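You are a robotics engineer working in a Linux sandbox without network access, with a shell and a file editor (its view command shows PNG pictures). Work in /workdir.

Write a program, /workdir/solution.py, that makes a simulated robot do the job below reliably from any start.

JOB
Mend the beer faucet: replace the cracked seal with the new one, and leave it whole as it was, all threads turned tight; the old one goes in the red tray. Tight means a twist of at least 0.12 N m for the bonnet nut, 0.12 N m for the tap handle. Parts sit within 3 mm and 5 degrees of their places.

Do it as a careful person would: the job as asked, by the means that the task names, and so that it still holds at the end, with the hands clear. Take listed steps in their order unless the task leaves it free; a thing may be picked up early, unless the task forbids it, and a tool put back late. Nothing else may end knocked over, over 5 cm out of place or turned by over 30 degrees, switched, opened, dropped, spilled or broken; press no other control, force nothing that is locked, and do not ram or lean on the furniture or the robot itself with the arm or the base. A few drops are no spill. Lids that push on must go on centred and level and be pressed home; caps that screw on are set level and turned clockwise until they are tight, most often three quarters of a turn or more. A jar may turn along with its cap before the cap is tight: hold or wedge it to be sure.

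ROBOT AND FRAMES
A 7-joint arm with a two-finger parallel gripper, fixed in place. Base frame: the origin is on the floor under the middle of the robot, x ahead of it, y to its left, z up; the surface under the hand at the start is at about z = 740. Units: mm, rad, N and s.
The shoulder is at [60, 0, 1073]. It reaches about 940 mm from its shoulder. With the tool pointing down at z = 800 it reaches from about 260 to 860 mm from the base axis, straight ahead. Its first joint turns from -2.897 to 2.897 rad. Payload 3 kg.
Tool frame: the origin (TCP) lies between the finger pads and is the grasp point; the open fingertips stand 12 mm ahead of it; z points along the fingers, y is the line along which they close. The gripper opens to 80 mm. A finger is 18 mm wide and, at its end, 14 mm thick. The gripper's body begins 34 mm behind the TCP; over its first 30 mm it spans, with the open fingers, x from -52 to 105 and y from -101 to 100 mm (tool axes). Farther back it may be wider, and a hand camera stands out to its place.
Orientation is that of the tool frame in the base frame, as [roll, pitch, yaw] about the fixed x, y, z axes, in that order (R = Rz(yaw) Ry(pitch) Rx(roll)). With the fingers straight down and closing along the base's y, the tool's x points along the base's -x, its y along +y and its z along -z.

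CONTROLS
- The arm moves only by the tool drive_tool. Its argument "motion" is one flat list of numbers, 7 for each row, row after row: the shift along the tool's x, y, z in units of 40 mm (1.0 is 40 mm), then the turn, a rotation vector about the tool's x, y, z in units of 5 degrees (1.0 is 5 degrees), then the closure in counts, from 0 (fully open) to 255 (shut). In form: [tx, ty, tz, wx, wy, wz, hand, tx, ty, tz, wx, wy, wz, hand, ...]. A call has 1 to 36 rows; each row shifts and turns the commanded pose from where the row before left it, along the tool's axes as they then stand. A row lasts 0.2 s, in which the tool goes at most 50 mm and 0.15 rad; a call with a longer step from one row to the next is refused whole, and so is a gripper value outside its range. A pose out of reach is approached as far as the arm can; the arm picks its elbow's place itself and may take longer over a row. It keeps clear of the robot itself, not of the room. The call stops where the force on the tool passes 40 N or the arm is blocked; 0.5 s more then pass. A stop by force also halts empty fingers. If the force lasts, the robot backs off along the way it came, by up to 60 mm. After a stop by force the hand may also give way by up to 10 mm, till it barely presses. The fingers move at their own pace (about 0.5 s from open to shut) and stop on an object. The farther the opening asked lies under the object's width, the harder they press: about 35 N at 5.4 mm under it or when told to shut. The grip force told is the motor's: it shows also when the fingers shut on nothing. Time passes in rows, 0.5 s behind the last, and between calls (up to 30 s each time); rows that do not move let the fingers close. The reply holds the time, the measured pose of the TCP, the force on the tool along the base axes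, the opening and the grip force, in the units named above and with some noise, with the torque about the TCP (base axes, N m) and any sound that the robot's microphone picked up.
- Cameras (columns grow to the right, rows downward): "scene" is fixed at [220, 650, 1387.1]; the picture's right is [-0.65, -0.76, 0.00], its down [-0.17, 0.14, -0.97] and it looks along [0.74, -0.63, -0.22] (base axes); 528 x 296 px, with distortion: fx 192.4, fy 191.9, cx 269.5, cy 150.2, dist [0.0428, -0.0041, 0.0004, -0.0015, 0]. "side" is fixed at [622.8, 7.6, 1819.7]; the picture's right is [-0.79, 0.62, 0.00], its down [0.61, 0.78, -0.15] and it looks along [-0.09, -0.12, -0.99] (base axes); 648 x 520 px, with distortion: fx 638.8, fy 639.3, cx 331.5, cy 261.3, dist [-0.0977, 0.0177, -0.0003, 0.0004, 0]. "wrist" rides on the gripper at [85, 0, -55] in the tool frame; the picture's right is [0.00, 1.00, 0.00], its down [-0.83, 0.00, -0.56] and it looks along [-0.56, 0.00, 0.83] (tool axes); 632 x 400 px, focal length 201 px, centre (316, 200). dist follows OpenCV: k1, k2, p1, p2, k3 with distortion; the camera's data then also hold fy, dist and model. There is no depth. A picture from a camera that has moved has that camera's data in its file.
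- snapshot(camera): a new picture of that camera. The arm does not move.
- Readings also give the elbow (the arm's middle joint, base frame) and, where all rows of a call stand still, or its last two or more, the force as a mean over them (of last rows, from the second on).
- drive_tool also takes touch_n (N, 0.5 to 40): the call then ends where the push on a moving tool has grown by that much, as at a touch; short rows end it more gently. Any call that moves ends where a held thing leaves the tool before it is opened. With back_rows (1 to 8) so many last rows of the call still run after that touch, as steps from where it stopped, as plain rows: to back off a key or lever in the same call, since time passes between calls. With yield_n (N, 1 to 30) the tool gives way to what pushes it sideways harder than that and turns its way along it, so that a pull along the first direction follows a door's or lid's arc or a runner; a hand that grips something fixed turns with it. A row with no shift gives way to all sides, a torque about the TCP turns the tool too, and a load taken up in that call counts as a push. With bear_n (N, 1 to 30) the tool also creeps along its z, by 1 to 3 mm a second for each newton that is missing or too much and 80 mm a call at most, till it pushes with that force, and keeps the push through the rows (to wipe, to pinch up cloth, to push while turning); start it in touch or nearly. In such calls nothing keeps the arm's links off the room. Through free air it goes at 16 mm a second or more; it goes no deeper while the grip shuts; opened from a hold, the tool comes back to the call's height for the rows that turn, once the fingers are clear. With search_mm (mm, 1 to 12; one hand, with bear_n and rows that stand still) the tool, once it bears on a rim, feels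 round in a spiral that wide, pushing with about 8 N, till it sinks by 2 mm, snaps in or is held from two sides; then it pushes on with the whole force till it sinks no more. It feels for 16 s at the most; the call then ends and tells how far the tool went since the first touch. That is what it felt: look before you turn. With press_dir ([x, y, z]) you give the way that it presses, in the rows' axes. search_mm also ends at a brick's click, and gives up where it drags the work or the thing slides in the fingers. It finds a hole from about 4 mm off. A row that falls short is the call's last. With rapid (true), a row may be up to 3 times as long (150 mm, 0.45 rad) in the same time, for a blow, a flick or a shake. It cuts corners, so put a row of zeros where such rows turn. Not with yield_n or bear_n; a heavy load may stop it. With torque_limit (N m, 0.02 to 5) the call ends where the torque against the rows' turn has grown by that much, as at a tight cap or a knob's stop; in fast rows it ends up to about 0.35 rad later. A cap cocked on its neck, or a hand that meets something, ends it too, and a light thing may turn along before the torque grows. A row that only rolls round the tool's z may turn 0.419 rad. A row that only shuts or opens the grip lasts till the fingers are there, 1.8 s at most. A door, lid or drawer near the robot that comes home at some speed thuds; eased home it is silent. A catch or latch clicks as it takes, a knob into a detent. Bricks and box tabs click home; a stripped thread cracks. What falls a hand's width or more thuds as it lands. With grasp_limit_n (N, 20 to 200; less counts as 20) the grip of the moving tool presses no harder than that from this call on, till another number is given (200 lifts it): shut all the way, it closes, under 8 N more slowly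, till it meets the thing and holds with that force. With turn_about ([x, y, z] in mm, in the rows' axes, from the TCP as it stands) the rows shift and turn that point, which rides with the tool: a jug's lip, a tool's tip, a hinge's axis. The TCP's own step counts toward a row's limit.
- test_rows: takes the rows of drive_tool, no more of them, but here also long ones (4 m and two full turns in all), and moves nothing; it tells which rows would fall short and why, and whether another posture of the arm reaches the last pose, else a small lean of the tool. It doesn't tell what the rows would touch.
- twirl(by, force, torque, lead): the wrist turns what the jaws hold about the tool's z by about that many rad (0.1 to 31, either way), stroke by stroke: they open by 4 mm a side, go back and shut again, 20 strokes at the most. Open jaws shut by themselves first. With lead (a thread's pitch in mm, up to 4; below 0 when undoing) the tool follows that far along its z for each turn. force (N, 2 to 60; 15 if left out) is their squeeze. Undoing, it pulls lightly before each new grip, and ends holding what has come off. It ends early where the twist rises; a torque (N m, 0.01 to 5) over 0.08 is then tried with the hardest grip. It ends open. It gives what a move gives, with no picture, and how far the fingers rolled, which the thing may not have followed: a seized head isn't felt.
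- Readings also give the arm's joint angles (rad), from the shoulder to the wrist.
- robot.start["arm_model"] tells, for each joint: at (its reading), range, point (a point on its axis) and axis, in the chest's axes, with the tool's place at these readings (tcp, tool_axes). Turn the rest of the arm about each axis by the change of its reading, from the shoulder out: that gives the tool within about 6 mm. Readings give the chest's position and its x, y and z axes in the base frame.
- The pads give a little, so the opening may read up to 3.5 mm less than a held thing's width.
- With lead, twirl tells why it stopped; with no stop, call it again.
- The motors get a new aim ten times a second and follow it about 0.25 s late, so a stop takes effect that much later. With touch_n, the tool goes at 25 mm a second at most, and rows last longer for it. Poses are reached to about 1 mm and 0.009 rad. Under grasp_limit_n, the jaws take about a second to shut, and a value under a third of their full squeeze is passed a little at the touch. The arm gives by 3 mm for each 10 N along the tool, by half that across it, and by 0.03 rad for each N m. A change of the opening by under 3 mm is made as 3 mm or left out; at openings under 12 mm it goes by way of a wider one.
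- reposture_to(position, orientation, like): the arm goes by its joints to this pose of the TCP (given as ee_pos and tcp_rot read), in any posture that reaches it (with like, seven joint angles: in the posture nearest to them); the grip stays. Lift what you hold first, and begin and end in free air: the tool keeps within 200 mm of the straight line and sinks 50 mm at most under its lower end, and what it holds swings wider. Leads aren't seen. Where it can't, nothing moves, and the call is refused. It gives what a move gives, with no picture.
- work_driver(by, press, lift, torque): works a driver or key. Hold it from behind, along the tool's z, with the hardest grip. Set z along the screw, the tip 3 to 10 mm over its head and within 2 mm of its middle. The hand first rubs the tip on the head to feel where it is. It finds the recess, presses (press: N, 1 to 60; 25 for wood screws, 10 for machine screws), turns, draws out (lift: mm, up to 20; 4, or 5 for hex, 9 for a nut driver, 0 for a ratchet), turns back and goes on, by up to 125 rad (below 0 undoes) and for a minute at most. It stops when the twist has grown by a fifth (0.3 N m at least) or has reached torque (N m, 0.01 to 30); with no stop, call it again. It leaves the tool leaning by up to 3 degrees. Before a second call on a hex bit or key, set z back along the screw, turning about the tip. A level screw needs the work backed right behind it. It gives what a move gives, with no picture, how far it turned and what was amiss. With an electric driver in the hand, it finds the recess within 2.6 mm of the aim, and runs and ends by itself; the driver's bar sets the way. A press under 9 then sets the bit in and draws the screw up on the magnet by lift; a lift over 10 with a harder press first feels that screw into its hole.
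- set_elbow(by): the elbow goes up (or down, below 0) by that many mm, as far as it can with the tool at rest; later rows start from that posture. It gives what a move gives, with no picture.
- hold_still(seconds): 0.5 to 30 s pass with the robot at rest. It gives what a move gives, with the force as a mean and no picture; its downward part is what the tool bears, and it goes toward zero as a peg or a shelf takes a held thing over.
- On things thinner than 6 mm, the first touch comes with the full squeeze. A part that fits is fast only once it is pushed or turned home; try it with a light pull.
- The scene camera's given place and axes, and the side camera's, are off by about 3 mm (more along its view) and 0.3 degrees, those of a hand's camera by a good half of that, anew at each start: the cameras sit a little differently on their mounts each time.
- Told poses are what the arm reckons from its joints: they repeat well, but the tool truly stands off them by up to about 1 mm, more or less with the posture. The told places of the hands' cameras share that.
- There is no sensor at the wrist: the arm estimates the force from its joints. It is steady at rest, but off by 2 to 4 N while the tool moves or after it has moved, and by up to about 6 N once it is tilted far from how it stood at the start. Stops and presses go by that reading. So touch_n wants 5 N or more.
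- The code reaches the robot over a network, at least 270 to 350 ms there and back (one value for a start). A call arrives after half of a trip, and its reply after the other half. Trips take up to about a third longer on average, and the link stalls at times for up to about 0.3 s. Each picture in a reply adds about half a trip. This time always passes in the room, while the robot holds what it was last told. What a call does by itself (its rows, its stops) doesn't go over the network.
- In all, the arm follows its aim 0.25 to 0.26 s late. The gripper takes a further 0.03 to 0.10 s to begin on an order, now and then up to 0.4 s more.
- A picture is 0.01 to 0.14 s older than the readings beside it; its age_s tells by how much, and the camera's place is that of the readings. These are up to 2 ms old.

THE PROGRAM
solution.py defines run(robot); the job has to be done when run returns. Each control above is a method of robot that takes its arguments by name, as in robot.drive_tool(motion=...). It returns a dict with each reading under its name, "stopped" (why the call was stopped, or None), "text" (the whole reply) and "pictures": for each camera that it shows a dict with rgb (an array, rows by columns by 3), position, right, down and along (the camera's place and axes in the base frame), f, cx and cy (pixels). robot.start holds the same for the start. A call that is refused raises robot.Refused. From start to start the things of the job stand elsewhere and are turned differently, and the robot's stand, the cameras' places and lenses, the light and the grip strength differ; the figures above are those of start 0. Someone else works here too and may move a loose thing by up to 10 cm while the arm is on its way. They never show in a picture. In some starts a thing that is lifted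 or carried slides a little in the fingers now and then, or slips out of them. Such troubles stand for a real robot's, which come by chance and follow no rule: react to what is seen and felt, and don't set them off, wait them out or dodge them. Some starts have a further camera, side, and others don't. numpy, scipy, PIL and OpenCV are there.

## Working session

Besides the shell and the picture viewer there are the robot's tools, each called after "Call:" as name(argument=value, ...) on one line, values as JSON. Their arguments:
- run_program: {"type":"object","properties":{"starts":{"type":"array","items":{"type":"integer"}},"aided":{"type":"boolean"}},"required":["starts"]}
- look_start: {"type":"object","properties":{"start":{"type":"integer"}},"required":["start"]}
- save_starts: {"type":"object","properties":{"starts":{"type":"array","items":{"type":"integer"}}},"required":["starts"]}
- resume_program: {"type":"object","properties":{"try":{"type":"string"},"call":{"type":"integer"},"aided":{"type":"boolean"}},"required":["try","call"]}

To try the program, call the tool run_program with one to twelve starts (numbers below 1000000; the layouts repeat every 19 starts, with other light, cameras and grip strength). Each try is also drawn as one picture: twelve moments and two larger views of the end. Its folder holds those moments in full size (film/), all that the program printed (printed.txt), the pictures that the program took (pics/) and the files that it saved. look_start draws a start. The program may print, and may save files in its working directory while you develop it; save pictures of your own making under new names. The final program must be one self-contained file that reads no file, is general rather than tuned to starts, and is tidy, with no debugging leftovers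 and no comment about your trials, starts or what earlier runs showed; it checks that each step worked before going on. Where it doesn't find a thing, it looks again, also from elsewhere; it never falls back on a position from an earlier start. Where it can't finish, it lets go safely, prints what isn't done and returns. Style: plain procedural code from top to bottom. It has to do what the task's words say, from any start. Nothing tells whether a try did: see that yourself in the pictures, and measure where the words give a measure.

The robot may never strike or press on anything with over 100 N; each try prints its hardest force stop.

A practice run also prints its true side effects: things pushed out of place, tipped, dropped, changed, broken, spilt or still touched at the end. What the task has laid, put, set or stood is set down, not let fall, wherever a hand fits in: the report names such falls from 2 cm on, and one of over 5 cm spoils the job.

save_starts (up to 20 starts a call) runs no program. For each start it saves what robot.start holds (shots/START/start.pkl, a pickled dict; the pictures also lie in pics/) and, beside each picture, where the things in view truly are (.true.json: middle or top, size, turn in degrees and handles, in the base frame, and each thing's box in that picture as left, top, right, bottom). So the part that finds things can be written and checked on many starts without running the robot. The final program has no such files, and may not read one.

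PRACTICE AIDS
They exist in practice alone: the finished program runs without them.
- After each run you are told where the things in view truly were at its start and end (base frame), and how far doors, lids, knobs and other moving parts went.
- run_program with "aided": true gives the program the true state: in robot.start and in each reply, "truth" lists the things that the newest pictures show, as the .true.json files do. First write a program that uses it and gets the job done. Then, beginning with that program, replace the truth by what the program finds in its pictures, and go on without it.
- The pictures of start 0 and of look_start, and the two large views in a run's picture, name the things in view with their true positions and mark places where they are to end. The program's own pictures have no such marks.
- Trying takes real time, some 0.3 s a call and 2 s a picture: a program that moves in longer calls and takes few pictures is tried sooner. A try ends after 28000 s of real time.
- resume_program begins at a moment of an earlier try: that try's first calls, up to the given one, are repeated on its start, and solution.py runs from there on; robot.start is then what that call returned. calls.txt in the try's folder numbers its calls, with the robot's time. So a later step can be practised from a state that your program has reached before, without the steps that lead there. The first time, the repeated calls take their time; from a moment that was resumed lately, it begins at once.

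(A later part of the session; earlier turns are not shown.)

Call:
resume_program(try="012_start8", call=125, aided=true)

```text
start 8: the program ran to its end; ended at 590 s after 53 calls; force stops 0; side effects: faucet bonnet is still touched; picture: runs/013_start8/film.png
truly, at the start (base frame, mm): new seal middle [390.0, 279.0, 744.0], turned 152.0 degrees; bonnet nut middle [505.0, 260.0, 857.0], turned -90.0 degrees; tap handle middle [505.0, 260.0, 923.0], turned -90.0 degrees; faucet scrap top [465.0, 35.0, 744.0], turned -90.0 degrees; red tray middle [465.0, 35.0, 752.0], turned -90.0 degrees; beer faucet middle [505.0, 235.0, 819.0], turned -90.0 degrees
truly, at the end (base frame, mm): bonnet nut middle [505.0, 260.0, 857.0], turned 88.0 degrees; tap handle middle [469.0, 499.0, 787.0], turned 92.0 degrees; cracked seal middle [465.0, 34.0, 748.0], turned -90.0 degrees; faucet scrap top [465.0, 35.0, 744.0], turned -90.0 degrees; beer faucet middle [505.0, 235.0, 819.0], turned -90.0 degrees; faucet leaflet middle [700.0, 326.0, 873.0], turned -90.0 degrees; bar mat middle [475.0, 460.0, 743.0], turned -90.0 degrees; red tray middle [465.0, 35.0, 752.0], turned -90.0 degrees; table football ball middle [580.0, -35.0, 761.0], turned 168.0 degrees; odds dish middle [580.0, -35.0, 749.0], turned -102.0 degrees
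61.0, 866.9] r[3.14, 0.0, -0.646] F[0.1, -1.8, 0.1] T[0.1, 0.01, 0.0] w39.0 g0.1 None  [0.717, 0.253, -0.18, 2.344, 0.084, 0.552, -2.025]
t568.3 p[505.3, 261.2, 867.6] r[3.142, 0.0, -0.642] F[0.7, 1.0, 0.2] T[0.06, -0.01, 0.03] w26.9 g34.9 None mean force=[0.67, 0.4, 0.17]
  turn t569.3 p[505.0, 261.4, 867.5] r[-3.14, -0.002, -0.676] F[2.4, 0.7, 0.4] T[0.11, 0.0, 0.43] w27.0 g34.9 None 
  turn t570.6 p[504.4, 261.9, 867.4] r[-3.14, -0.002, -0.73] F[1.6, 2.4, 0.2] T[0.11, -0.04, 0.39] w27.4 g35.2 None 
  turn t571.8 p[504.6, 261.8, 867.4] r[-3.138, -0.002, -0.779] F[1.3, 2.0, 0.8] T[0.11, -0.02, 0.35] w27.4 g34.7 None 
  turn t572.9 p[504.9, 261.5, 867.5] r[-3.138, -0.004, -0.831] F[2.1, 3.5, 0.5] T[0.0, 0.05, 0.31] w27.4 g35.3 None 
    bonnet nut [505.0, 260.0, 857.0] 88.0 0 [847.0, 868.0] [27.0, 27.0, 21.0]
  turn t574.5 p[504.8, 261.6, 867.5] r[-3.138, -0.004, -0.88] F[1.8, 3.3, 1.0] T[-0.04, 0.0, 0.3] w27.4 g35.1 None 
  turn t575.5 p[505.2, 261.2, 867.5] r[-3.136, 0.002, -0.941] F[2.8, 2.5, -0.4] T[0.0, 0.13, 0.17] w27.2 g34.9 None 
  turn t576.6 p[505.2, 261.2, 867.5] r[-3.14, 0.002, -0.986] F[2.8, 2.4, -0.8] T[-0.04, 0.07, 0.16] w26.9 g34.5 None 
  turn t577.6 p[505.0, 261.4, 867.5] r[-3.138, 0.002, -1.039] F[3.0, 1.8, -1.1] T[0.03, 0.11, 0.14] w26.7 g35.1 None 
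    bonnet nut [505.0, 260.0, 857.0] 88.0 0 [847.0, 868.0] [27.0, 27.0, 21.0]
  turn t579.2 p[504.9, 261.7, 867.5] r[-3.138, 0.002, -1.082] F[1.4, 1.8, -2.4] T[0.04, 0.07, 0.39] w26.9 g35.2 None 
  turn t580.3 p[505.1, 261.3, 867.5] r[3.141, 0.0, -1.129] F[3.0, 1.0, -2.4] T[0.07, 0.09, 0.43] w26.9 g34.9 None 
  turn t581.4 p[505.1, 261.2, 867.6] r[-3.14, 0.002, -1.174] F[1.9, 1.5, -2.4] T[0.1, -0.02, 0.4] w27.0 g35.2 None 
  turn t582.5 p[505.3, 260.7, 867.6] r[-3.14, 0.001, -1.232] F[0.0, 0.0, -0.8] T[-0.04, 0.05, 0.35] w27.2 g35.1 None 
    bonnet nut [505.0, 260.0, 857.0] 88.0 0 [847.0, 868.0] [27.0, 27.0, 21.0]
  turn t584.7 p[504.9, 260.3, 867.7] r[3.14, 0.0, -1.628] F[1.7, 0.0, 0.8] T[-0.03, 0.17, 0.54] w26.7 g34.4 None 
    bonnet nut [505.0, 260.0, 857.0] 88.0 0 [847.0, 868.0] [27.0, 27.0, 21.0]
  turn t586.9 p[504.7, 260.6, 867.7] r[-3.141, 0.002, -2.044] F[0.3, -1.2, 0.3] T[0.18, 0.03, 0.0] w27.0 g35.1 None 
    bonnet nut [505.0, 260.0, 857.0] 88.0 0 [847.0, 868.0] [27.0, 27.0, 21.0]
  turn t589.1 p[504.6, 260.8, 867.8] r[-3.141, 0.004, -2.437] F[-1.0, -0.1, -1.7] T[-0.07, -0.11, 0.09] w27.4 g34.3 None 
    bonnet nut [505.0, 260.0, 857.0] 88.0 0 [847.0, 868.0] [27.0, 27.0, 21.0]
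```

```bash
cd /workdir; cut -c1-330 runs/013_start8/printed.txt
```

```text
[1.461, 0.401, -0.901, 2.321, 0.559, 0.634, 2.073]
t509.4 p[505.5, 261.0, 869.1] r[3.138, -0.004, 0.265] F[-0.3, 0.5, -1.5] T[-0.1, -0.07, -0.03] w41.8 g0.2 None  [0.616, 0.244, -0.082, 2.346, 0.03, 0.548, -2.896]
t511.2 p[505.5, 261.1, 869.1] r[3.14, -0.004, 0.262] F[-0.3, 0.7, -1.3] T[-0.09, -0.08, -0.03] w27.4 g20.3 None mean force=[-0.3, 0.56, -1.36]
  turn t514.4 p[504.9, 261.1, 868.0] r[-3.141, 0.002, 2.142] F[0.3, -0.1, 1.0] T[-0.05, -0.06, 0.01] w27.4 g20.1 None  [1.306, 0.344, -0.745, 2.33, 0.415, 0.595, 1.239]
    bonnet nut [505.0, 260.0, 861.0] -94.0 0 [850.0, 872.0] [27.0, 27.0, 21.0]
t516.2 p[505.3, 261.5, 869.1] r[-3.141, 0.002, 2.143] F[-0.1, 0.1, 0.4] T[-0.02, -0.15, 0.0] w39.4 g0.0 None mean force=[0.02, 0.21, -0.24]
  back t519.2 p[505.3, 261.0, 869.1] r[3.138, -0.003, 0.272] F[1.9, -0.7, -1.2] T[0.02, 0.12, -0.12] w39.4 g0.0 None  [0.593, 0.244, -0.059, 2.347, 0.021, 0.548, -2.896]
t521.8 p[505.1, 261.2, 868.0] r[3.14, -0.004, 0.262] F[1.5, -0.2, -1.0] T[-0.02, 0.1, -0.07] w27.5 g17.3 None mean force=[1.53, -0.41, -0.93]
  turn t526.4 p[505.1, 261.2, 867.0] r[-3.138, 0.002, 2.147] F[1.1, -0.9, 0.2] T[0.01, -0.03, -0.06] w27.5 g17.7 None  [1.295, 0.342, -0.737, 2.328, 0.41, 0.597, 1.237]
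    bonnet nut [505.0, 260.0, 860.0] 14.0 0 [850.0, 871.0] [27.0, 27.0, 21.0]
t528.7 p[505.0, 261.0, 867.8] r[-3.138, 0.002, 2.147] F[0.5, -1.0, -1.0] T[0.01, -0.01, 0.0] w39.7 g0.0 None mean force=[0.39, -1.03, -1.5]
  back t531.9 p[505.1, 261.5, 868.6] r[3.141, 0.0, 0.269] F[0.9, -0.3, -0.5] T[0.0, -0.02, 0.02] w39.7 g0.1 None  [0.602, 0.246, -0.07, 2.344, 0.031, 0.552, -2.901]
t534.5 p[505.3, 261.1, 867.4] r[-3.14, 0.002, 0.256] F[0.3, -0.7, 0.1] T[-0.04, -0.14, 0.05] w26.9 g17.8 None mean force=[0.3, -0.44, 0.03]
  turn t538.4 p[505.0, 260.8, 866.4] r[3.14, -0.002, 2.141] F[1.6, 2.2, -2.3] T[-0.15, 0.15, -0.02] w26.9 g17.4 None  [1.307, 0.347, -0.747, 2.33, 0.429, 0.593, 1.229]
    bonnet nut [505.0, 260.0, 859.0] 122.0 0 [849.0, 870.0] [27.0, 27.0, 21.0]
t540.9 p[505.4, 261.4, 867.3] r[3.14, 0.0, 2.143] F[1.0, 1.1, 0.2] T[-0.1, 0.2, -0.03] w38.9 g0.1 None mean force=[0.99, 1.04, -0.92]
  back t544.0 p[505.3, 261.1, 867.1] r[3.138, -0.001, 0.263] F[0.8, -0.2, -1.0] T[-0.02, 0.06, -0.08] w38.9 g0.0 None  [0.59, 0.25, -0.058, 2.344, 0.021, 0.548, -2.889]
t546.7 p[505.6, 260.9, 866.6] r[3.138, -0.002, 0.26] F[1.3, 0.3, -1.2] T[-0.09, 0.03, -0.06] w27.5 g17.1 None mean force=[1.17, 0.23, -1.07]
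  turn t550.2 p[505.1, 261.2, 865.7] r[-3.14, -0.002, 2.141] F[-4.2, -2.0, -1.8] T[0.13, -0.25, 0.03] w27.5 g17.4 None  [1.311, 0.353, -0.75, 2.327, 0.435, 0.597, 1.225]
    bonnet nut [505.0, 260.0, 858.0] -130.0 0 [848.0, 869.0] [27.0, 27.0, 21.0]
t552.1 p[505.5, 261.6, 866.7] r[3.141, 0.0, 2.143] F[-1.6, -1.0, -2.7] T[0.07, -0.13, 0.0] w39.7 g0.1 None mean force=[-1.76, -0.96, -3.13]
  back t555.1 p[505.4, 261.8, 866.2] r[3.138, -0.002, 0.267] F[0.7, 0.2, -1.7] T[-0.03, -0.01, -0.05] w39.7 g0.1 None  [0.597, 0.251, -0.063, 2.344, 0.024, 0.546, -2.894]
t558.0 p[505.6, 261.1, 866.0] r[3.138, 0.0, 0.257] F[1.2, -0.2, -1.3] T[-0.04, -0.02, -0.04] w27.4 g17.3 None mean force=[1.19, -0.04, -1.11]
  turn t561.2 p[505.8, 261.4, 865.6] r[3.142, 0.004, -2.7] F[-1.0, 0.4, -1.1] T[-0.09, -0.12, 0.02] w27.0 g19.5 stopped in row 8: the torque grew by the amount asked; the commanded pose is now the measured one stopped in row 8=the torque grew by the amount asked; the commanded pose is now the measured one [1.051, 0.29, -0.499, 2
    bonnet nut [505.0, 260.0, 857.0] 89.0 0 [847.0, 868.0] [27.0, 27.0, 21.0]
t562.9 p[505.8, 261.4, 865.6] r[3.142, 0.004, -2.698] F[-0.9, 0.4, -1.1] T[-0.07, -0.1, 0.0] w39.0 g0.1 None mean force=[-0.95, 0.37, -1.05]
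t567.0 p[504.7, 261.0, 866.9] r[3.14, 0.0, -0.646] F[0.1, -1.8, 0.1] T[0.1, 0.01, 0.0] w39.0 g0.1 None  [0.717, 0.253, -0.18, 2.344, 0.084, 0.552, -2.025]
t568.3 p[505.3, 261.2, 867.6] r[3.142, 0.0, -0.642] F[0.7, 1.0, 0.2] T[0.06, -0.01, 0.03] w26.9 g34.9 None mean force=[0.67, 0.4, 0.17]
  turn t569.3 p[505.0, 261.4, 867.5] r[-3.14, -0.002, -0.676] F[2.4, 0.7, 0.4] T[0.11, 0.0, 0.43] w27.0 g34.9 None 
  turn t570.6 p[504.4, 261.9, 867.4] r[-3.14, -0.002, -0.73] F[1.6, 2.4, 0.2] T[0.11, -0.04, 0.39] w27.4 g35.2 None 
  turn t571.8 p[504.6, 261.8, 867.4] r[-3.138, -0.002, -0.779] F[1.3, 2.0, 0.8] T[0.11, -0.02, 0.35] w27.4 g34.7 None 
  turn t572.9 p[504.9, 261.5, 867.5] r[-3.138, -0.004, -0.831] F[2.1, 3.5, 0.5] T[0.0, 0.05, 0.31] w27.4 g35.3 None 
    bonnet nut [505.0, 260.0, 857.0] 88.0 0 [847.0, 868.0] [27.0, 27.0, 21.0]
  turn t574.5 p[504.8, 261.6, 867.5] r[-3.138, -0.004, -0.88] F[1.8, 3.3, 1.0] T[-0.04, 0.0, 0.3] w27.4 g35.1 None 
  turn t575.5 p[505.2, 261.2, 867.5] r[-3.136, 0.002, -0.941] F[2.8, 2.5, -0.4] T[0.0, 0.13, 0.17] w27.2 g34.9 None 
  turn t576.6 p[505.2, 261.2, 867.5] r[-3.14, 0.002, -0.986] F[2.8, 2.4, -0.8] T[-0.04, 0.07, 0.16] w26.9 g34.5 None 
  turn t577.6 p[505.0, 261.4, 867.5] r[-3.138, 0.002, -1.039] F[3.0, 1.8, -1.1] T[0.03, 0.11, 0.14] w26.7 g35.1 None 
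    bonnet nut [505.0, 260.0, 857.0] 88.0 0 [847.0, 868.0] [27.0, 27.0, 21.0]
  turn t579.2 p[504.9, 261.7, 867.5] r[-3.138, 0.002, -1.082] F[1.4, 1.8, -2.4] T[0.04, 0.07, 0.39] w26.9 g35.2 None 
  turn t580.3 p[505.1, 261.3, 867.5] r[3.141, 0.0, -1.129] F[3.0, 1.0, -2.4] T[0.07, 0.09, 0.43] w26.9 g34.9 None 
  turn t581.4 p[505.1, 261.2, 867.6] r[-3.14, 0.002, -1.174] F[1.9, 1.5, -2.4] T[0.1, -0.02, 0.4] w27.0 g35.2 None 
  turn t582.5 p[505.3, 260.7, 867.6] r[-3.14, 0.001, -1.232] F[0.0, 0.0, -0.8] T[-0.04, 0.05, 0.35] w27.2 g35.1 None 
    bonnet nut [505.0, 260.0, 857.0] 88.0 0 [847.0, 868.0] [27.0, 27.0, 21.0]
  turn t584.7 p[504.9, 260.3, 867.7] r[3.14, 0.0, -1.628] F[1.7, 0.0, 0.8] T[-0.03, 0.17, 0.54] w26.7 g34.4 None 
    bonnet nut [505.0, 260.0, 857.0] 88.0 0 [847.0, 868.0] [27.0, 27.0, 21.0]
  turn t586.9 p[504.7, 260.6, 867.7] r[-3.141, 0.002, -2.044] F[0.3, -1.2, 0.3] T[0.18, 0.03, 0.0] w27.0 g35.1 None 
    bonnet nut [505.0, 260.0, 857.0] 88.0 0 [847.0, 868.0] [27.0, 27.0, 21.0]
  turn t589.1 p[504.6, 260.8, 867.8] r[-3.141, 0.004, -2.437] F[-1.0, -0.1, -1.7] T[-0.07, -0.11, 0.09] w27.4 g34.3 None 
    bonnet nut [505.0, 260.0, 857.0] 88.0 0 [847.0, 868.0] [27.0, 27.0, 21.0]
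```

```bash
cd /workdir; df -h . | tail -1; cat > ortho.py <<'E'
import pickle, numpy as np, cv2, json
def project(pic, P):
    d=P-pic['position']; z=d@pic['along']; x=d@pic['right']/z; y=d@pic['down']/z
    if 'dist' in pic:
        k1,k2,p1,p2,k3=pic['dist']; r2=x*x+y*y; s=1+k1*r2+k2*r2*r2+k3*r2**3
        x,y=x*s+2*p1*x*y+p2*(r2+2*x*x), y*s+p1*(r2+2*y*y)+2*p2*x*y
    return np.stack([pic['f']*x+pic['cx'],pic.get('fy',pic['f'])*y+pic['cy']],-1)
ims=[]
for i in range(19):
    s=pickle.load(open(f'shots/{i}/start.pkl','rb')); t={x['name']:x for x in json.load(open(f'shots/{i}/pics/000_side.true.json'))['things']}
    c=np.array(t['bonnet nut']['centre']); a=np.radians(t['bonnet nut']['yaw']+90); f=np.array([np.cos(a),np.sin(a),0]); l=np.array([-f[1],f[0],0])
    sd=np.array(t['new seal']['centre'])-c
    print(i,'seal f,l',round(sd@f),round(sd@l),'shoulder f,l',round((np.array([60,0,0])-c)@f),round((np.array([60,0,0])-c)@l))
    if i in (0,3,5,7,10,16):
        F,L=np.meshgrid(np.arange(400,-300,-1.5),np.arange(500,-450,-1.5),indexing='ij')
        P=c*[1,1,0]+F[...,None]*f+L[...,None]*l+[0,0,740]
        uv=project(s['pictures']['side'],P).astype(np.float32)
        im=cv2.remap(s['pictures']['side']['rgb'],uv[...,0],uv[...,1],cv2.INTER_LINEAR)[...,::-1].copy()
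        for v in range(-200,400,100): cv2.line(im,(0,int((400-v)/1.5)),(999,int((400-v)/1.5)),(255,255,0) if v else (0,0,255),1)
        for v in range(-400,500,100): cv2.line(im,(int((500-v)/1.5),0),(int((500-v)/1.5),999),(255,255,0) if v else (0,0,255),1)
        ims.append(im)
cv2.imwrite('v/a.png',np.vstack([np.hstack(ims[:3]),np.hstack(ims[3:])]))
E
python3 ortho.py
```

```text
/dev/vda        252G  1.6G   80G   2% /
0 seal f,l -76 154 shoulder f,l -513 -317
1 seal f,l -138 -25 shoulder f,l -512 -303
2 seal f,l -163 -49 shoulder f,l -563 -303
3 seal f,l -94 83 shoulder f,l -513 -353
4 seal f,l -130 34 shoulder f,l -612 -303
5 seal f,l -118 226 shoulder f,l -495 -310
6 seal f,l -175 110 shoulder f,l -663 -302
7 seal f,l 4 163 shoulder f,l -612 -352
8 seal f,l -115 19 shoulder f,l -445 -260
9 seal f,l -88 142 shoulder f,l -663 -252
10 seal f,l -39 218 shoulder f,l -562 -402
11 seal f,l -96 -15 shoulder f,l -445 -310
12 seal f,l -130 -92 shoulder f,l -445 -310
13 seal f,l -133 78 shoulder f,l -545 -260
14 seal f,l -105 72 shoulder f,l -663 -302
15 seal f,l -187 -108 shoulder f,l -495 -360
16 seal f,l -82 250 shoulder f,l -545 -410
17 seal f,l -169 172 shoulder f,l -612 -303
18 seal f,l -97 261 shoulder f,l -445 -360
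```

View /workdir/v/a.png

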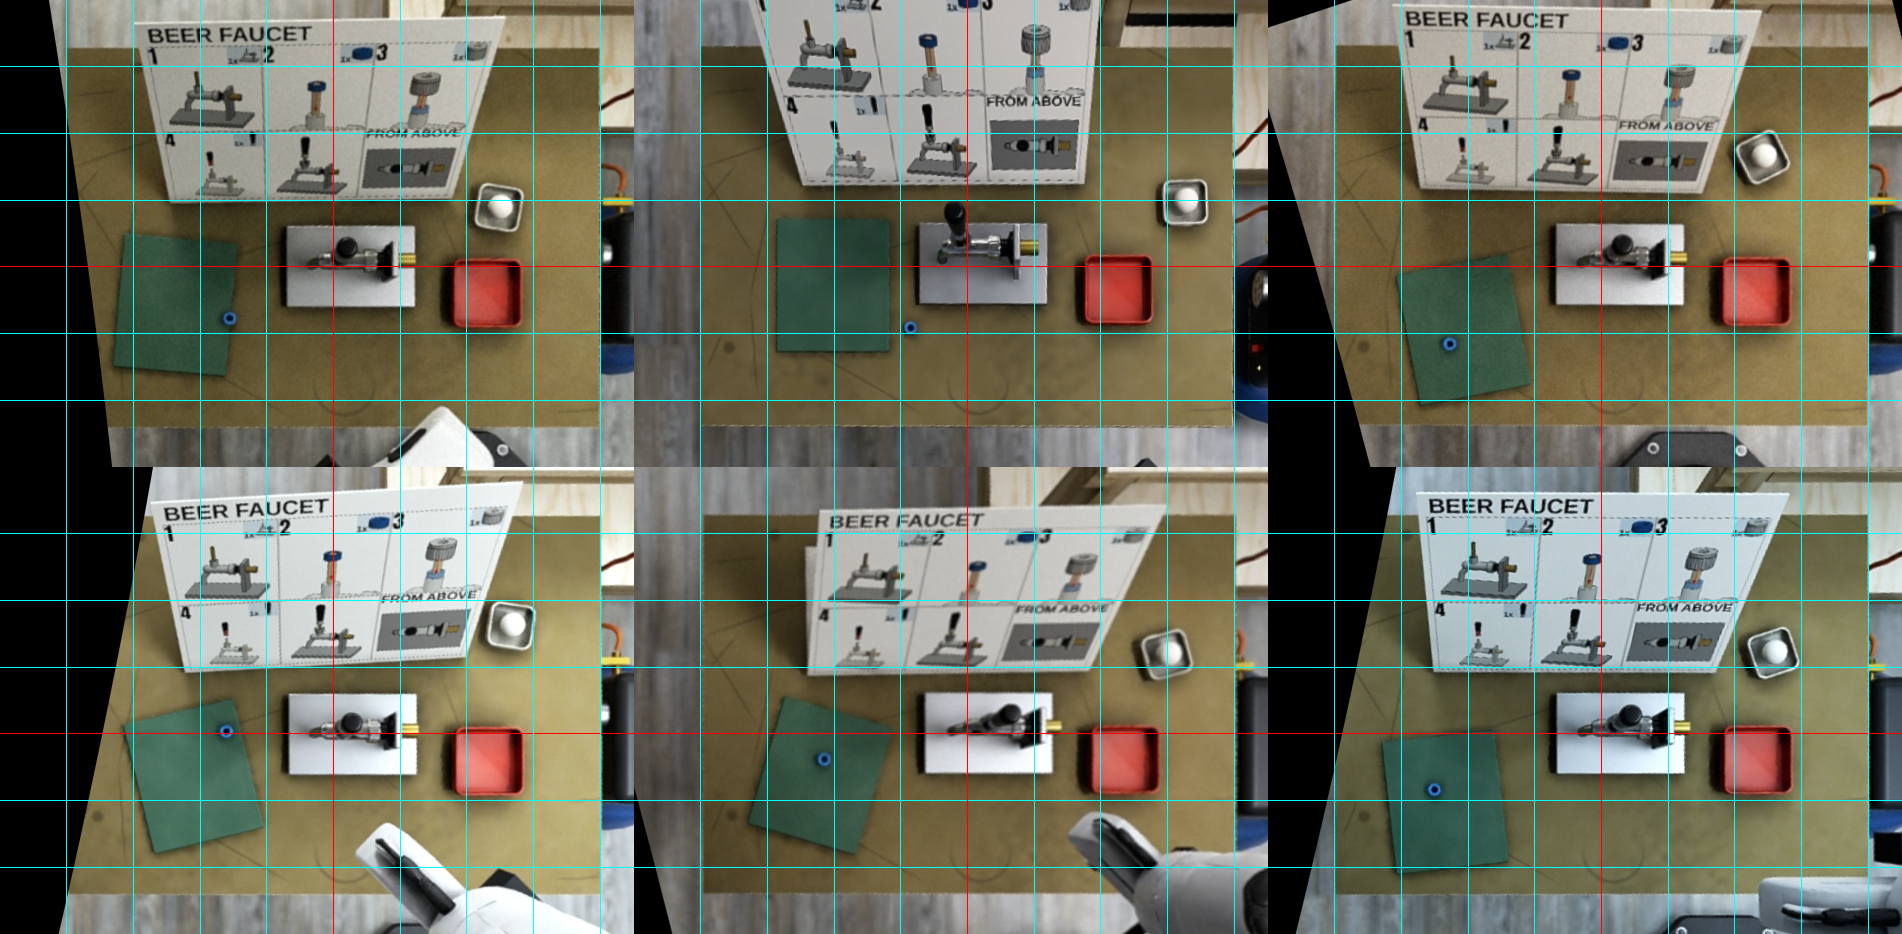

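```bash
cd /workdir; cat > aided.py <<'E'
import json
from types import SimpleNamespace
import numpy as np
from scipy.spatial.transform import Rotation as Rot

UP = np.array([0.0, 0.0, 1.0])
SHOULDER = np.array([60.0, 0.0])

def wrap(a, mid=0.0):
    return (a - mid + np.pi) % (2 * np.pi) - np.pi + mid
def unit(a):
    return np.array([np.cos(a), np.sin(a), 0.0])
def at(p, z):
    return np.array([p[0], p[1], z], float)
def bearing(p):
    return np.arctan2(p[1] - SHOULDER[1], p[0] - SHOULDER[0])
def radius(p):
    return np.hypot(*(p[:2] - SHOULDER))
def spin(v):
    return Rot.from_rotvec(v).as_matrix()
def heading(R):
    return np.arctan2(-R[0, 1], R[1, 1])
def facing(head, lean=0.0):
    return spin(head * UP) @ spin([0.0, -lean, 0.0]) @ np.diag([-1.0, 1.0, -1.0])
def counts(width):
    return float(np.clip(255.0 * (1 - width / 80.0), 0, 255))

def note(bot, r):
    bot.last = r
    bot.p = np.array(r["ee_pos"], float)
    bot.R = Rot.from_euler("xyz", r["tcp_rot"]).as_matrix()
    bot.q7 = r["joint angles"][6]
    extra = {k: v for k, v in r.items() if k not in ('t','ee_pos','tcp_rot','ft_force','torque','grip_width','gripper_force','stopped','text','truth','pictures','joint angles','elbow','chest position','chest axes', "joints allow a turn about the tool's z of", "arm_model", "mean force") and not k.startswith("stopped in")}
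    print(f"    t{r['t']} p{r['ee_pos']} r{r['tcp_rot']} F{r['ft_force']} Tz{r['torque'][2]} w{r['grip_width']} g{r['gripper_force']} q7 {bot.q7} {(r['stopped'] or '')[:70]} {extra or ''}")
    return r

def drive(bot, rows, **opts):
    for i in range(0, len(rows), 36):
        r = note(bot, bot.robot.drive_tool(motion=[float(x) for row in rows[i:i + 36] for x in row], **opts))
        if r["stopped"]:
            break
    return r

def move(bot, p, R=None, step=35.0, **opts):
    R = bot.R if R is None else R
    h0 = wrap(heading(bot.R), bearing(bot.p) - bot.q7)
    h1 = h0 if R is bot.R else wrap(heading(R), bearing(p) + 0.9)
    L0, L1 = spin(-h0 * UP) @ bot.R, spin(-h1 * UP) @ R
    rv = Rot.from_matrix(L0.T @ L1).as_rotvec()
    n = int(max(1, np.ceil(np.linalg.norm(p - bot.p) / step), np.ceil((np.linalg.norm(rv) + abs(h1 - h0)) / 0.145)))
    rows, Ra = [], bot.R
    for i in range(1, n + 1):
        Rb = spin((h0 + (h1 - h0) * i / n) * UP) @ L0 @ spin(rv * i / n)
        rows.append([*(Ra.T @ (p - bot.p) / n / 40), *(np.degrees(Rot.from_matrix(Ra.T @ Rb).as_rotvec()) / 5), bot.hand])
        Ra = Rb
    r = drive(bot, rows, **opts)
    if "out of reach" in r["text"]: raise RuntimeError("reach")
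    return r

def shift_row(bot, d):
    return [*(bot.R.T @ d / 40), 0, 0, 0, bot.hand]
def hand_row(bot, width):
    bot.hand = counts(width)
    return [0, 0, 0, 0, 0, 0, bot.hand]
def roll_rows(bot, a, per=0.41):
    n = int(max(1, np.ceil(abs(a) / per)))
    return [[0, 0, 0, 0, 0, np.degrees(a / n) / 5, bot.hand]] * n

def settle(bot, p, R=None, tol=0.5, **kw):
    move(bot, p, R, **kw)
    for _ in range(4):
        e = p - bot.p
        if np.hypot(*e[:2]) < tol and abs(e[2]) < 0.8:
            break
        drive(bot, [shift_row(bot, 0.7 * e)])

def jaws(bot, width, **o):
    return drive(bot, [hand_row(bot, width)], **o)

def look(bot, tag, *names):
    r = bot.robot.snapshot(camera="wrist")
    bot.n += 1
    with open("log.jsonl", "a") as f:
        f.write(json.dumps(dict(n=bot.n, tag=tag, p=bot.p.tolist(), R=bot.R.tolist(), w=bot.last["grip_width"], truth=r["truth"])) + "\n")
    for t in r["truth"]:
        bot.truth[t["name"]] = t
        if t["name"] in names:
            print("  LOOK", bot.n, tag, t["name"], t["centre"], "tilt", t["tilt"], "in hand", np.round(bot.R.T @ (np.array(t["centre"]) - bot.p), 1))
    return r

def where(bot, name):
    return np.array(bot.truth[name]["centre"], float)

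def unscrew(bot, axis, z, width, pitch, name):
    settle(bot, at(axis, z), facing(bearing(axis) - 0.4), step=15)
    look(bot, "before unscrew", name)
    total = 0
    for k in range(16):
        a = -3.2 - bot.q7 if k == 0 else -3.6
        rows = []
        if k:
            rows += [shift_row(bot, -4 * UP), hand_row(bot, width + 14)] + roll_rows(bot, 0.4 - bot.q7)
            drive(bot, rows)
            z += pitch * 3.6 / 2 / np.pi
            move(bot, at(axis, z), facing(heading(bot.R)))
        rows = [hand_row(bot, 0)] + roll_rows(bot, -3.2 - bot.q7)
        total += 3.2 + bot.q7
        drive(bot, rows, grasp_limit_n=200)
        z0, f0 = bot.p[2], bot.last["ft_force"][2]
        drive(bot, [shift_row(bot, 2 * UP)] * 2)
        rise, pull = bot.p[2] - z0, f0 - bot.last["ft_force"][2]
        print("  stroke", k, round(total, 1), "rise", round(rise, 1), "pull", round(pull, 1))
        if rise > 2.5 and pull < 5:
            return
    raise RuntimeError("not off")

def screw(bot, axis, width, pitch, name, zmin):
    z = bot.p[2]
    total = 0
    for k in range(16):
        drive(bot, [hand_row(bot, width + 14)] + roll_rows(bot, -3.2 - bot.q7))
        move(bot, at(axis, z), facing(heading(bot.R)))
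        z = max(zmin, z - pitch * 3.6 / 2 / np.pi)
        q = bot.q7
        drive(bot, [hand_row(bot, 0), shift_row(bot, -1.0 * UP)], grasp_limit_n=200)
        r = drive(bot, roll_rows(bot, 0.4 - bot.q7), torque_limit=0.25)
        total += bot.q7 - q
        print("  stroke", k, round(total, 1))
        if r["stopped"]:
            break
    drive(bot, [hand_row(bot, width + 14)] + roll_rows(bot, -1.0 - bot.q7))
    move(bot, at(axis, z), facing(heading(bot.R)))
    jaws(bot, 0)
    for i in range(4):
        drive(bot, roll_rows(bot, 0.05))
    jaws(bot, width + 20)
    look(bot, "screwed", name)

def held(bot, name, tag):
    look(bot, tag, name)
    if bot.last["grip_width"] < 5:
        raise RuntimeError("lost " + name)

def set_down(bot, spot, R, z, width, name):
    move(bot, at(spot, bot.p[2]), R); held(bot, name, "carried")
    move(bot, at(spot, z + 16), R); held(bot, name, "lowered")
    move(bot, at(spot, z - 6), R, step=1.5, touch_n=6)
    jaws(bot, width + 20)
    move(bot, bot.p + 45 * UP, step=15)
    look(bot, "set", name)

def pick(bot, name, head, dz, width, limit):
    for _ in range(3):
        c = where(bot, name)
        lean = np.clip((radius(c) - 760) / 200, 0, 0.3)
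        R = facing(bearing(c) if lean else head, lean)
        bot.hand = counts(width + 22)
        move(bot, at(c - 20 * unit(bearing(c)), 940), R); look(bot, "high", name)
        c = where(bot, name)
        move(bot, c + dz * UP - 45 * R[:, 2], R); look(bot, "hover", name)
        if np.linalg.norm(c - where(bot, name)) < 3:
            break
    settle(bot, c - dz * R[:, 2] + (1.5 * UP if lean else 0), R, step=15); look(bot, "at", name)
    jaws(bot, 0, grasp_limit_n=limit); held(bot, name, "gripped")
    move(bot, bot.p + 25 * UP - (10 * unit(bearing(c)) if lean else 0), step=10); held(bot, name, "lifted")
    return R

def put_on(bot, axis, name, R, half, depth):
    c = bot.p - where(bot, name)
    move(bot, at(bot.p - 20 * unit(bearing(bot.p)), 898 + half + c[2] + 25)); held(bot, name, "raised")
    move(bot, at(axis, 898 + half + 22) + c, R); held(bot, name, "over stem")
    c = bot.p - where(bot, name)
    settle(bot, at(axis, 898 + half + 3) + c, R); held(bot, name, "at stem")
    move(bot, bot.p - (depth + 8) * UP, step=2, touch_n=8); held(bot, name, "on stem")

def run(robot):
    bot = SimpleNamespace(robot=robot, hand=0.0, n=0, truth={t["name"]: t for t in robot.start["truth"]})
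    note(bot, robot.start)
    axis = at(where(bot, "bonnet nut"), 0)
    front = np.radians(bot.truth["bonnet nut"]["yaw"] + 90)
    f, l = unit(front), unit(front + np.pi / 2)
    b = bearing(axis)
    for s in (-130, 130):
        move(bot, at(axis - 110 * unit(b) + s * unit(b + np.pi / 2), 1110), facing(b, -0.25)); look(bot, "survey")
    move(bot, at(axis, 1020), facing(b)); look(bot, "above")
    for h in (2.9, 1.35, -0.2):
        move(bot, at(axis, 985), facing(b + h)); look(bot, "ring")
    seal = where(bot, "new seal")
    spots = [axis + u * f + v * l for u in range(-170, -40, 10) for v in range(-130, 300, 10) if (u <= -130 or v >= 190)]
    spots = [s for s in spots if 340 < radius(s) < 740]
    def far(others):
        return max(spots, key=lambda s: min(np.hypot(*(s - o)[:2]) for o in others))
    hspot = far([seal]); nspot = far([seal, hspot])
    R0 = facing(front)
    print("HANDLE OFF")
    bot.hand = counts(50)
    unscrew(bot, axis, 948, 26, 1.6, "tap handle")
    move(bot, bot.p + 30 * UP, step=8); held(bot, "tap handle", "off")
    move(bot, bot.p + 0, R0); held(bot, "tap handle", "turned")
    set_down(bot, hspot, R0, 808, 26, "tap handle")
    move(bot, at(bot.p, 930))
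    print("NUT OFF")
    for h in (2.9, 1.35, -0.2):
        move(bot, at(axis, 925), facing(b + h)); look(bot, "stem ring")
    unscrew(bot, axis, 867, 27, 1.5, "bonnet nut")
    move(bot, at(bot.p, 930), step=8); held(bot, "bonnet nut", "off")
    move(bot, bot.p + 0, R0); held(bot, "bonnet nut", "turned")
    set_down(bot, nspot, R0, 762, 27, "bonnet nut")
    move(bot, at(bot.p, 930))
    print("OLD SEAL")
    move(bot, at(axis, 925), R0); look(bot, "old seal", "cracked seal")
    bot.hand = counts(36)
    settle(bot, at(axis, 868.5), R0, step=15)
    jaws(bot, 0, grasp_limit_n=20); held(bot, "cracked seal", "gripped")
    move(bot, at(bot.p, 925), step=6); held(bot, "cracked seal", "off")
    set_down(bot, np.array(bot.truth["faucet scrap"]["top"]), R0, 757, 18, "cracked seal")
    move(bot, at(bot.p, 930)); look(bot, "tray", "cracked seal")
    print("NEW SEAL")
    R = pick(bot, "new seal", front, 9, 18, 20)
    put_on(bot, axis, "new seal", R, 4, 43)
    jaws(bot, 36)
    move(bot, at(bot.p, 930), step=15); look(bot, "seated", "new seal")
    print("NUT ON")
    pick(bot, "bonnet nut", front, 10, 27, 200)
    put_on(bot, axis, "bonnet nut", R0, 10.5, 43)
    screw(bot, axis, 27, 1.5, "bonnet nut", 866.5)
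    move(bot, at(bot.p, 940), step=15); look(bot, "nut done", "bonnet nut")
    print("HANDLE ON")
    pick(bot, "tap handle", front, 25, 26, 200)
    put_on(bot, axis, "tap handle", R0, 41, 12)
    screw(bot, axis, 26, 1.6, "tap handle", 946)
    move(bot, at(bot.p, 1000), step=15); look(bot, "done", "tap handle", "bonnet nut")
    move(bot, at(axis - 60 * f, 1000), R0); look(bot, "done", "tap handle", "bonnet nut")
E
cp aided.py solution.py
```

```text
(no output)
```

Call:
run_program(starts=[0,3,7,11], aided=true)

```text
start 0: the program ran to its end; ended at 484 s after 284 calls; force stops 0; side effects: none; picture: runs/014_start0/film.png
truly, at the start (base frame, mm): new seal middle [702.0, 25.0, 750.0], turned 121.0 degrees; bonnet nut middle [647.0, -138.0, 857.0], turned -135.0 degrees; tap handle middle [647.0, -138.0, 923.0], turned -135.0 degrees; faucet scrap top [460.0, -269.0, 744.0], turned -135.0 degrees
truly, at the end (base frame, mm): new seal middle [648.0, -138.0, 859.0], turned 117.0 degrees; bonnet nut middle [647.0, -138.0, 860.0], turned -179.0 degrees; tap handle middle [647.0, -138.0, 924.0], turned 142.0 degrees; cracked seal middle [460.0, -268.0, 748.0], turned -135.0 degrees; faucet scrap top [460.0, -269.0, 744.0], turned -135.0 degrees; beer faucet middle [630.0, -156.0, 819.0], turned -135.0 degrees; faucet leaflet middle [810.0, -251.0, 873.0], turned -134.0 degrees; red tray middle [460.0, -269.0, 752.0], turned -135.0 degrees; bar mat middle [774.0, 69.0, 743.0], turned -140.0 degrees; table football ball middle [536.0, -371.0, 761.0], turned 125.0 degrees; odds dish middle [536.0, -371.0, 749.0], turned -145.0 degrees
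 g35.5 q7 0.274  
  stroke 3 13.4
    t456.1 p[646.8, -138.0, 948.9] r[3.138, -0.004, -0.185] F[-1.5, 0.4, 1.0] Tz0.22 w40.0 g0.0 q7 -3.084  
    t457.1 p[647.0, -138.2, 950.6] r[-3.14, 0.003, -0.194] F[-1.1, 1.8, -0.9] Tz0.23 w40.0 g0.0 q7 -3.081  
    t458.6 p[646.9, -138.1, 950.3] r[-3.142, 0.003, -0.194] F[-1.2, 1.7, 0.9] Tz0.23 w25.5 g34.9 q7 -3.079  
    t461.2 p[646.9, -137.9, 949.5] r[3.142, 0.0, 2.607] F[-1.7, 1.9, 1.0] Tz0.17 w25.5 g35.1 q7 0.276  
  stroke 4 16.8
    t464.2 p[646.5, -137.8, 949.6] r[-3.141, 0.002, -0.187] F[-0.9, 0.4, 0.4] Tz0.11 w39.6 g0.0 q7 -3.091  
    t465.2 p[647.4, -138.6, 948.7] r[3.142, 0.002, -0.195] F[-1.8, 0.6, -1.6] Tz0.08 w39.6 g0.0 q7 -3.082  
    t466.6 p[647.5, -138.2, 948.6] r[3.142, 0.002, -0.195] F[-1.1, 2.5, 2.1] Tz0.07 w25.7 g34.9 q7 -3.081  
    t468.5 p[646.9, -139.2, 948.2] r[3.141, 0.002, -1.751] F[-1.5, 2.0, 2.3] Tz0.06 w25.7 g35.4 q7 -1.59 stopped in row 6: the torque grew by the amount asked; the commanded p 
  stroke 5 18.3
    t470.1 p[647.3, -138.3, 947.9] r[-3.141, 0.003, -2.344] F[0.1, 0.2, 0.2] Tz0.17 w39.8 g0.1 q7 -1.016  
    t471.1 p[646.9, -138.9, 948.1] r[-3.142, -0.005, -2.342] F[-0.6, 0.4, -1.0] Tz0.12 w39.8 g0.0 q7 -1.011  
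    t472.4 p[646.7, -138.4, 948.2] r[-3.142, -0.005, -2.342] F[-1.2, 1.1, -1.3] Tz0.06 w26.0 g35.1 q7 -1.009  
    t473.4 p[646.7, -138.3, 948.1] r[-3.14, -0.005, -2.386] F[-2.4, 2.5, -0.5] Tz0.18 w26.0 g34.6 q7 -0.967  
    t474.4 p[646.7, -138.3, 948.0] r[-3.14, -0.005, -2.435] F[0.0, 2.3, 0.3] Tz0.11 w26.0 g34.9 q7 -0.92  
    t475.4 p[646.7, -138.3, 948.0] r[-3.14, -0.005, -2.485] F[-1.2, 3.0, -1.9] Tz0.17 w26.0 g34.8 q7 -0.871  
    t476.4 p[646.6, -138.2, 948.0] r[-3.14, -0.005, -2.534] F[-3.3, 1.2, -1.7] Tz0.19 w26.0 g34.3 q7 -0.826  
    t477.7 p[646.7, -138.2, 948.1] r[-3.14, -0.005, -2.543] F[-3.4, 1.3, -1.3] Tz0.04 w46.0 g0.3 q7 -0.817  
  LOOK 61 screwed tap handle [647.0, -138.0, 924.0] tilt 0 in hand [-0.5  0.  24.1]
    t479.8 p[646.3, -138.5, 1000.8] r[-3.14, -0.005, -2.543] F[-0.8, 1.1, -0.3] Tz0.07 w46.0 g0.1 q7 -0.82  
  LOOK 62 done bonnet nut [647.0, -138.0, 860.0] tilt 0 in hand [ -1.6   0.2 140.8]
  LOOK 62 done tap handle [647.0, -138.0, 924.0] tilt 0 in hand [-1.2  0.1 76.8]
    t483.1 p[604.9, -95.9, 999.6] r[3.14, -0.002, 2.356] F[-1.5, 0.6, 0.5] Tz0.09 w46.0 g0.1 q7 0.606  
  LOOK 63 done bonnet nut [647.0, -138.0, 860.0] tilt 0 in hand [-59.8  -0.2 139.5]
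  LOOK 63 done tap handle [647.0, -138.0, 924.0] tilt 0 in hand [-59.7  -0.1  75.5]

start 3: the program crashed; ended at 3 s after 1 calls; force stops 0; side effects: none; picture: runs/014_start3/film.png
truly, at the start (base frame, mm): new seal middle [48.0, 604.0, 744.0], turned -143.0 degrees; bonnet nut middle [173.0, 612.0, 857.0], turned -45.0 degrees; tap handle middle [173.0, 612.0, 923.0], turned -45.0 degrees; faucet scrap top [304.0, 424.0, 744.0], turned -45.0 degrees
truly, at the end (base frame, mm): new seal middle [48.0, 604.0, 744.0], turned -143.0 degrees; bonnet nut middle [173.0, 612.0, 857.0], turned -45.0 degrees; tap handle middle [173.0, 612.0, 923.0], turned -45.0 degrees; faucet scrap top [304.0, 424.0, 744.0], turned -45.0 degrees
    t0.0 p[-194.3, 361.4, 1153.8] r[-3.141, 0.0, -3.141] F[0.0, 0.0, 0.0] Tz0.0 w80.1 g0.0 q7 1.852  
    t3.1 p[-88.3, 387.9, 1144.1] r[3.14, -0.057, -2.835] F[1.8, 0.9, 1.0] Tz0.06 w80.1 g0.1 q7 0.71  {'out of reach, approached as far as the arm can': "row 4 (row 4: the arm would meet the robot's body; short by 22.0 mm and 0.07 rad)"}
Traceback (most recent call last):
  File "solution.py", line 184, in run
    move(bot, at(axis - 110 * unit(b) + s * unit(b + np.pi / 2), 1110), facing(b, -0.25)); look(bot, "survey")
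    ~~~~^^^^^^^^^^^^^^^^^^^^^^^^^^^^^^^^^^^^^^^^^^^^^^^^^^^^^^^^^^^^^^^^^^^^^^^^^^^^^^^^^
  File "solution.py", line 57, in move
    if "out of reach" in r["text"]: raise RuntimeError("reach")
                                    ^^^^^^^^^^^^^^^^^^^^^^^^^^^
RuntimeError: reach

start 7: the program ran to its end; ended at 528 s after 306 calls; force stops 1, the hardest at 40 N; side effects: none; picture: runs/014_start7/film.png
truly, at the start (base frame, mm): new seal middle [132.0, 800.0, 750.0], turned -111.0 degrees; bonnet nut middle [244.0, 682.0, 857.0], turned -45.0 degrees; tap handle middle [244.0, 682.0, 923.0], turned -45.0 degrees; faucet scrap top [375.0, 495.0, 744.0], turned -45.0 degrees
truly, at the end (base frame, mm): new seal middle [244.0, 682.0, 859.0], turned -112.0 degrees; bonnet nut middle [243.0, 683.0, 857.0], turned -138.0 degrees; tap handle middle [243.0, 683.0, 923.0], turned 31.0 degrees; cracked seal middle [374.0, 497.0, 748.0], turned -44.0 degrees; faucet scrap top [373.0, 498.0, 744.0], turned -45.0 degrees; beer faucet middle [261.0, 665.0, 819.0], turned -45.0 degrees; faucet leaflet middle [372.0, 838.0, 873.0], turned -42.0 degrees; bar mat middle [50.0, 789.0, 743.0], turned -31.0 degrees; red tray middle [373.0, 498.0, 752.0], turned -45.0 degrees; table football ball middle [541.0, 613.0, 761.0], turned -143.0 degrees; odds dish middle [541.0, 613.0, 749.0], turned -53.0 degrees
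 -3.0] Tz-0.04 w39.7 g0.1 q7 -2.995  {'stops so far': '1, the hardest at 40 N'}
    t509.3 p[244.3, 682.0, 949.3] r[-3.14, -0.002, 1.466] F[-0.3, -0.5, -2.0] Tz-0.08 w39.7 g0.1 q7 -2.99  {'stops so far': '1, the hardest at 40 N'}
    t510.7 p[243.7, 682.1, 949.3] r[-3.138, -0.002, 1.468] F[-1.8, -0.3, -2.2] Tz-0.04 w25.1 g35.9 q7 -2.99  {'stops so far': '1, the hardest at 40 N'}
    t512.9 p[245.2, 681.9, 949.1] r[3.141, 0.0, -0.586] F[2.1, -3.4, 0.2] Tz-0.02 w25.8 g36.3 q7 -1.07 stopped in row 7: the torque grew by the amount asked; the commanded p {'stops so far': '1, the hardest at 40 N'}
  stroke 5 17.7
    t514.3 p[244.1, 682.3, 948.6] r[3.141, 0.0, -0.651] F[0.0, -2.5, 0.6] Tz-0.04 w39.8 g0.0 q7 -1.007  {'stops so far': '1, the hardest at 40 N'}
    t515.4 p[244.1, 682.3, 948.7] r[3.141, 0.0, -0.651] F[0.0, -2.5, 0.5] Tz-0.04 w39.8 g0.0 q7 -1.009  {'stops so far': '1, the hardest at 40 N'}
    t516.6 p[244.1, 682.4, 948.7] r[3.14, 0.0, -0.651] F[1.0, -2.0, 0.3] Tz-0.03 w25.9 g35.4 q7 -1.009  {'stops so far': '1, the hardest at 40 N'}
    t517.6 p[244.2, 682.4, 948.7] r[3.14, 0.0, -0.696] F[2.9, -1.8, -0.8] Tz0.19 w25.9 g35.3 q7 -0.965  {'stops so far': '1, the hardest at 40 N'}
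    t518.6 p[244.1, 682.4, 948.7] r[3.14, 0.0, -0.744] F[1.0, -0.1, -1.1] Tz0.14 w25.9 g36.1 q7 -0.922  {'stops so far': '1, the hardest at 40 N'}
    t519.6 p[244.1, 682.3, 948.7] r[3.14, 0.0, -0.794] F[-0.9, -1.0, -0.6] Tz0.09 w25.9 g36.6 q7 -0.874  {'stops so far': '1, the hardest at 40 N'}
    t520.7 p[244.0, 682.4, 948.7] r[3.14, 0.0, -0.836] F[0.8, 0.7, -1.4] Tz0.45 w25.8 g36.5 q7 -0.834  {'stops so far': '1, the hardest at 40 N'}
    t521.9 p[244.0, 682.4, 948.7] r[3.14, 0.0, -0.847] F[0.4, 0.4, -1.4] Tz0.08 w45.8 g0.1 q7 -0.826  {'stops so far': '1, the hardest at 40 N'}
  LOOK 59 screwed tap handle [243.0, 683.0, 923.0] tilt 0 in hand [-1.1  0.3 25.7]
    t524.0 p[243.6, 682.9, 1000.2] r[3.14, 0.002, -0.847] F[-1.1, -1.9, -3.6] Tz-0.08 w45.8 g0.1 q7 -0.84  {'stops so far': '1, the hardest at 40 N'}
  LOOK 60 done bonnet nut [243.0, 683.0, 857.0] tilt 0 in hand [ -0.2   0.2 143.2]
  LOOK 60 done tap handle [243.0, 683.0, 923.0] tilt 0 in hand [-0.3  0.3 77.2]
    t527.5 p[201.9, 639.3, 999.6] r[3.14, -0.002, -2.361] F[3.6, -1.2, -0.8] Tz-0.06 w45.8 g0.0 q7 0.644  {'stops so far': '1, the hardest at 40 N'}
  LOOK 61 done bonnet nut [243.0, 683.0, 857.0] tilt 0 in hand [-60.2   1.9 142.5]
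  LOOK 61 done tap handle [243.0, 683.0, 923.0] tilt 0 in hand [-60.1   2.   76.5]

start 11: the program ran to its end; ended at 508 s after 285 calls; force stops 0; side effects: none; picture: runs/014_start11/film.png
truly, at the start (base frame, mm): new seal middle [409.0, 295.0, 744.0], turned -54.0 degrees; bonnet nut middle [505.0, 310.0, 857.0], turned -90.0 degrees; tap handle middle [505.0, 310.0, 923.0], turned -90.0 degrees; faucet scrap top [465.0, 85.0, 744.0], turned -90.0 degrees
truly, at the end (base frame, mm): new seal middle [505.0, 311.0, 859.0], turned -54.0 degrees; bonnet nut middle [505.0, 311.0, 857.0], turned 159.0 degrees; tap handle middle [505.0, 311.0, 927.0], turned -160.0 degrees; cracked seal middle [466.0, 85.0, 748.0], turned -90.0 degrees; faucet scrap top [465.0, 85.0, 744.0], turned -90.0 degrees; beer faucet middle [505.0, 286.0, 819.0], turned -90.0 degrees; faucet leaflet middle [702.0, 328.0, 873.0], turned -90.0 degrees; bar mat middle [475.0, 510.0, 743.0], turned -90.0 degrees; red tray middle [465.0, 85.0, 752.0], turned -90.0 degrees; table football ball middle [544.0, -24.0, 761.0], turned 175.0 degrees; odds dish middle [544.0, -24.0, 749.0], turned -95.0 degrees
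as aske 
  LOOK 58 on stem tap handle [505.0, 311.0, 928.0] tilt 0 in hand [-0.3  0.2 25.7]
    t476.5 p[504.6, 310.1, 954.3] r[3.137, -0.002, 0.794] F[0.8, -0.8, -0.5] Tz0.08 w39.6 g0.0 q7 -2.925  
    t477.6 p[504.8, 310.2, 953.3] r[-3.133, 0.002, 0.786] F[0.2, -0.8, -0.5] Tz0.19 w39.6 g0.1 q7 -2.923  
    t479.0 p[504.2, 310.7, 953.1] r[-3.133, 0.0, 0.786] F[-1.0, 1.3, -0.5] Tz0.2 w25.1 g32.8 q7 -2.923  
    t481.8 p[505.1, 311.2, 952.5] r[-3.14, 0.0, -2.541] F[-2.3, 4.7, -0.4] Tz0.15 w25.1 g33.1 q7 0.136  
  stroke 0 3.1
    t485.3 p[505.3, 309.8, 952.4] r[-3.138, -0.002, 0.8] F[0.5, 0.3, 0.3] Tz0.08 w40.0 g0.1 q7 -2.985  
    t486.5 p[505.1, 310.0, 952.4] r[-3.138, -0.002, 0.796] F[0.7, 0.5, 0.3] Tz0.04 w40.0 g0.0 q7 -2.983  
    t488.1 p[504.1, 310.2, 952.5] r[3.14, 0.003, 0.796] F[-3.2, -0.8, 0.7] Tz-0.03 w25.5 g33.3 q7 -2.978  
    t491.5 p[505.0, 312.0, 951.8] r[3.14, 0.0, -1.909] F[-1.0, 1.1, -2.4] Tz0.1 w25.5 g33.3 q7 -0.487 stopped in row 8: the torque grew by the amount asked; the commanded p 
  stroke 1 5.6
    t493.2 p[505.0, 312.0, 951.8] r[3.138, 0.0, -1.389] F[0.1, 0.4, -0.1] Tz0.05 w39.6 g0.1 q7 -0.99  
    t494.5 p[505.0, 309.7, 951.7] r[3.14, 0.0, -1.396] F[0.3, 0.5, -0.1] Tz0.08 w39.6 g0.0 q7 -0.988  
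    t495.8 p[504.9, 309.7, 951.6] r[-3.135, 0.0, -1.396] F[0.6, 0.6, -0.1] Tz0.16 w25.5 g33.3 q7 -0.984  
    t496.9 p[504.8, 309.7, 951.6] r[-3.135, 0.0, -1.44] F[1.1, 0.7, -0.2] Tz0.07 w25.5 g32.7 q7 -0.942  
    t497.9 p[504.7, 309.7, 951.6] r[-3.134, 0.0, -1.491] F[1.8, 1.8, -0.1] Tz0.06 w25.5 g33.1 q7 -0.894  
    t499.0 p[504.7, 309.7, 951.6] r[-3.135, 0.0, -1.543] F[1.3, 1.5, 0.0] Tz0.07 w25.5 g33.3 q7 -0.843  
    t500.2 p[504.6, 309.7, 951.6] r[-3.135, 0.0, -1.588] F[0.7, 2.4, -0.5] Tz0.15 w25.5 g33.0 q7 -0.799  
    t501.5 p[504.6, 309.7, 951.6] r[-3.135, 0.0, -1.597] F[1.4, 2.1, -0.3] Tz0.12 w45.5 g0.0 q7 -0.791  
  LOOK 59 screwed tap handle [505.0, 311.0, 927.0] tilt 0 in hand [-1.3 -0.2 24.6]
    t503.7 p[504.7, 309.1, 1000.8] r[-3.135, 0.0, -1.597] F[0.3, 0.1, -1.6] Tz0.13 w45.5 g0.2 q7 -0.873  
  LOOK 60 done bonnet nut [505.0, 311.0, 857.0] tilt 0 in hand [ -1.9   0.7 143.8]
  LOOK 60 done tap handle [505.0, 311.0, 927.0] tilt 0 in hand [-1.9  0.2 73.8]
    t507.6 p[445.4, 309.9, 1000.0] r[3.138, -0.002, 3.142] F[0.0, 0.0, -1.0] Tz0.02 w45.5 g0.0 q7 0.606  
  LOOK 61 done bonnet nut [505.0, 311.0, 857.0] tilt 0 in hand [-59.9   0.6 142.9]
  LOOK 61 done tap handle [505.0, 311.0, 927.0] tilt 0 in hand [-59.7   0.8  72.9]
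```

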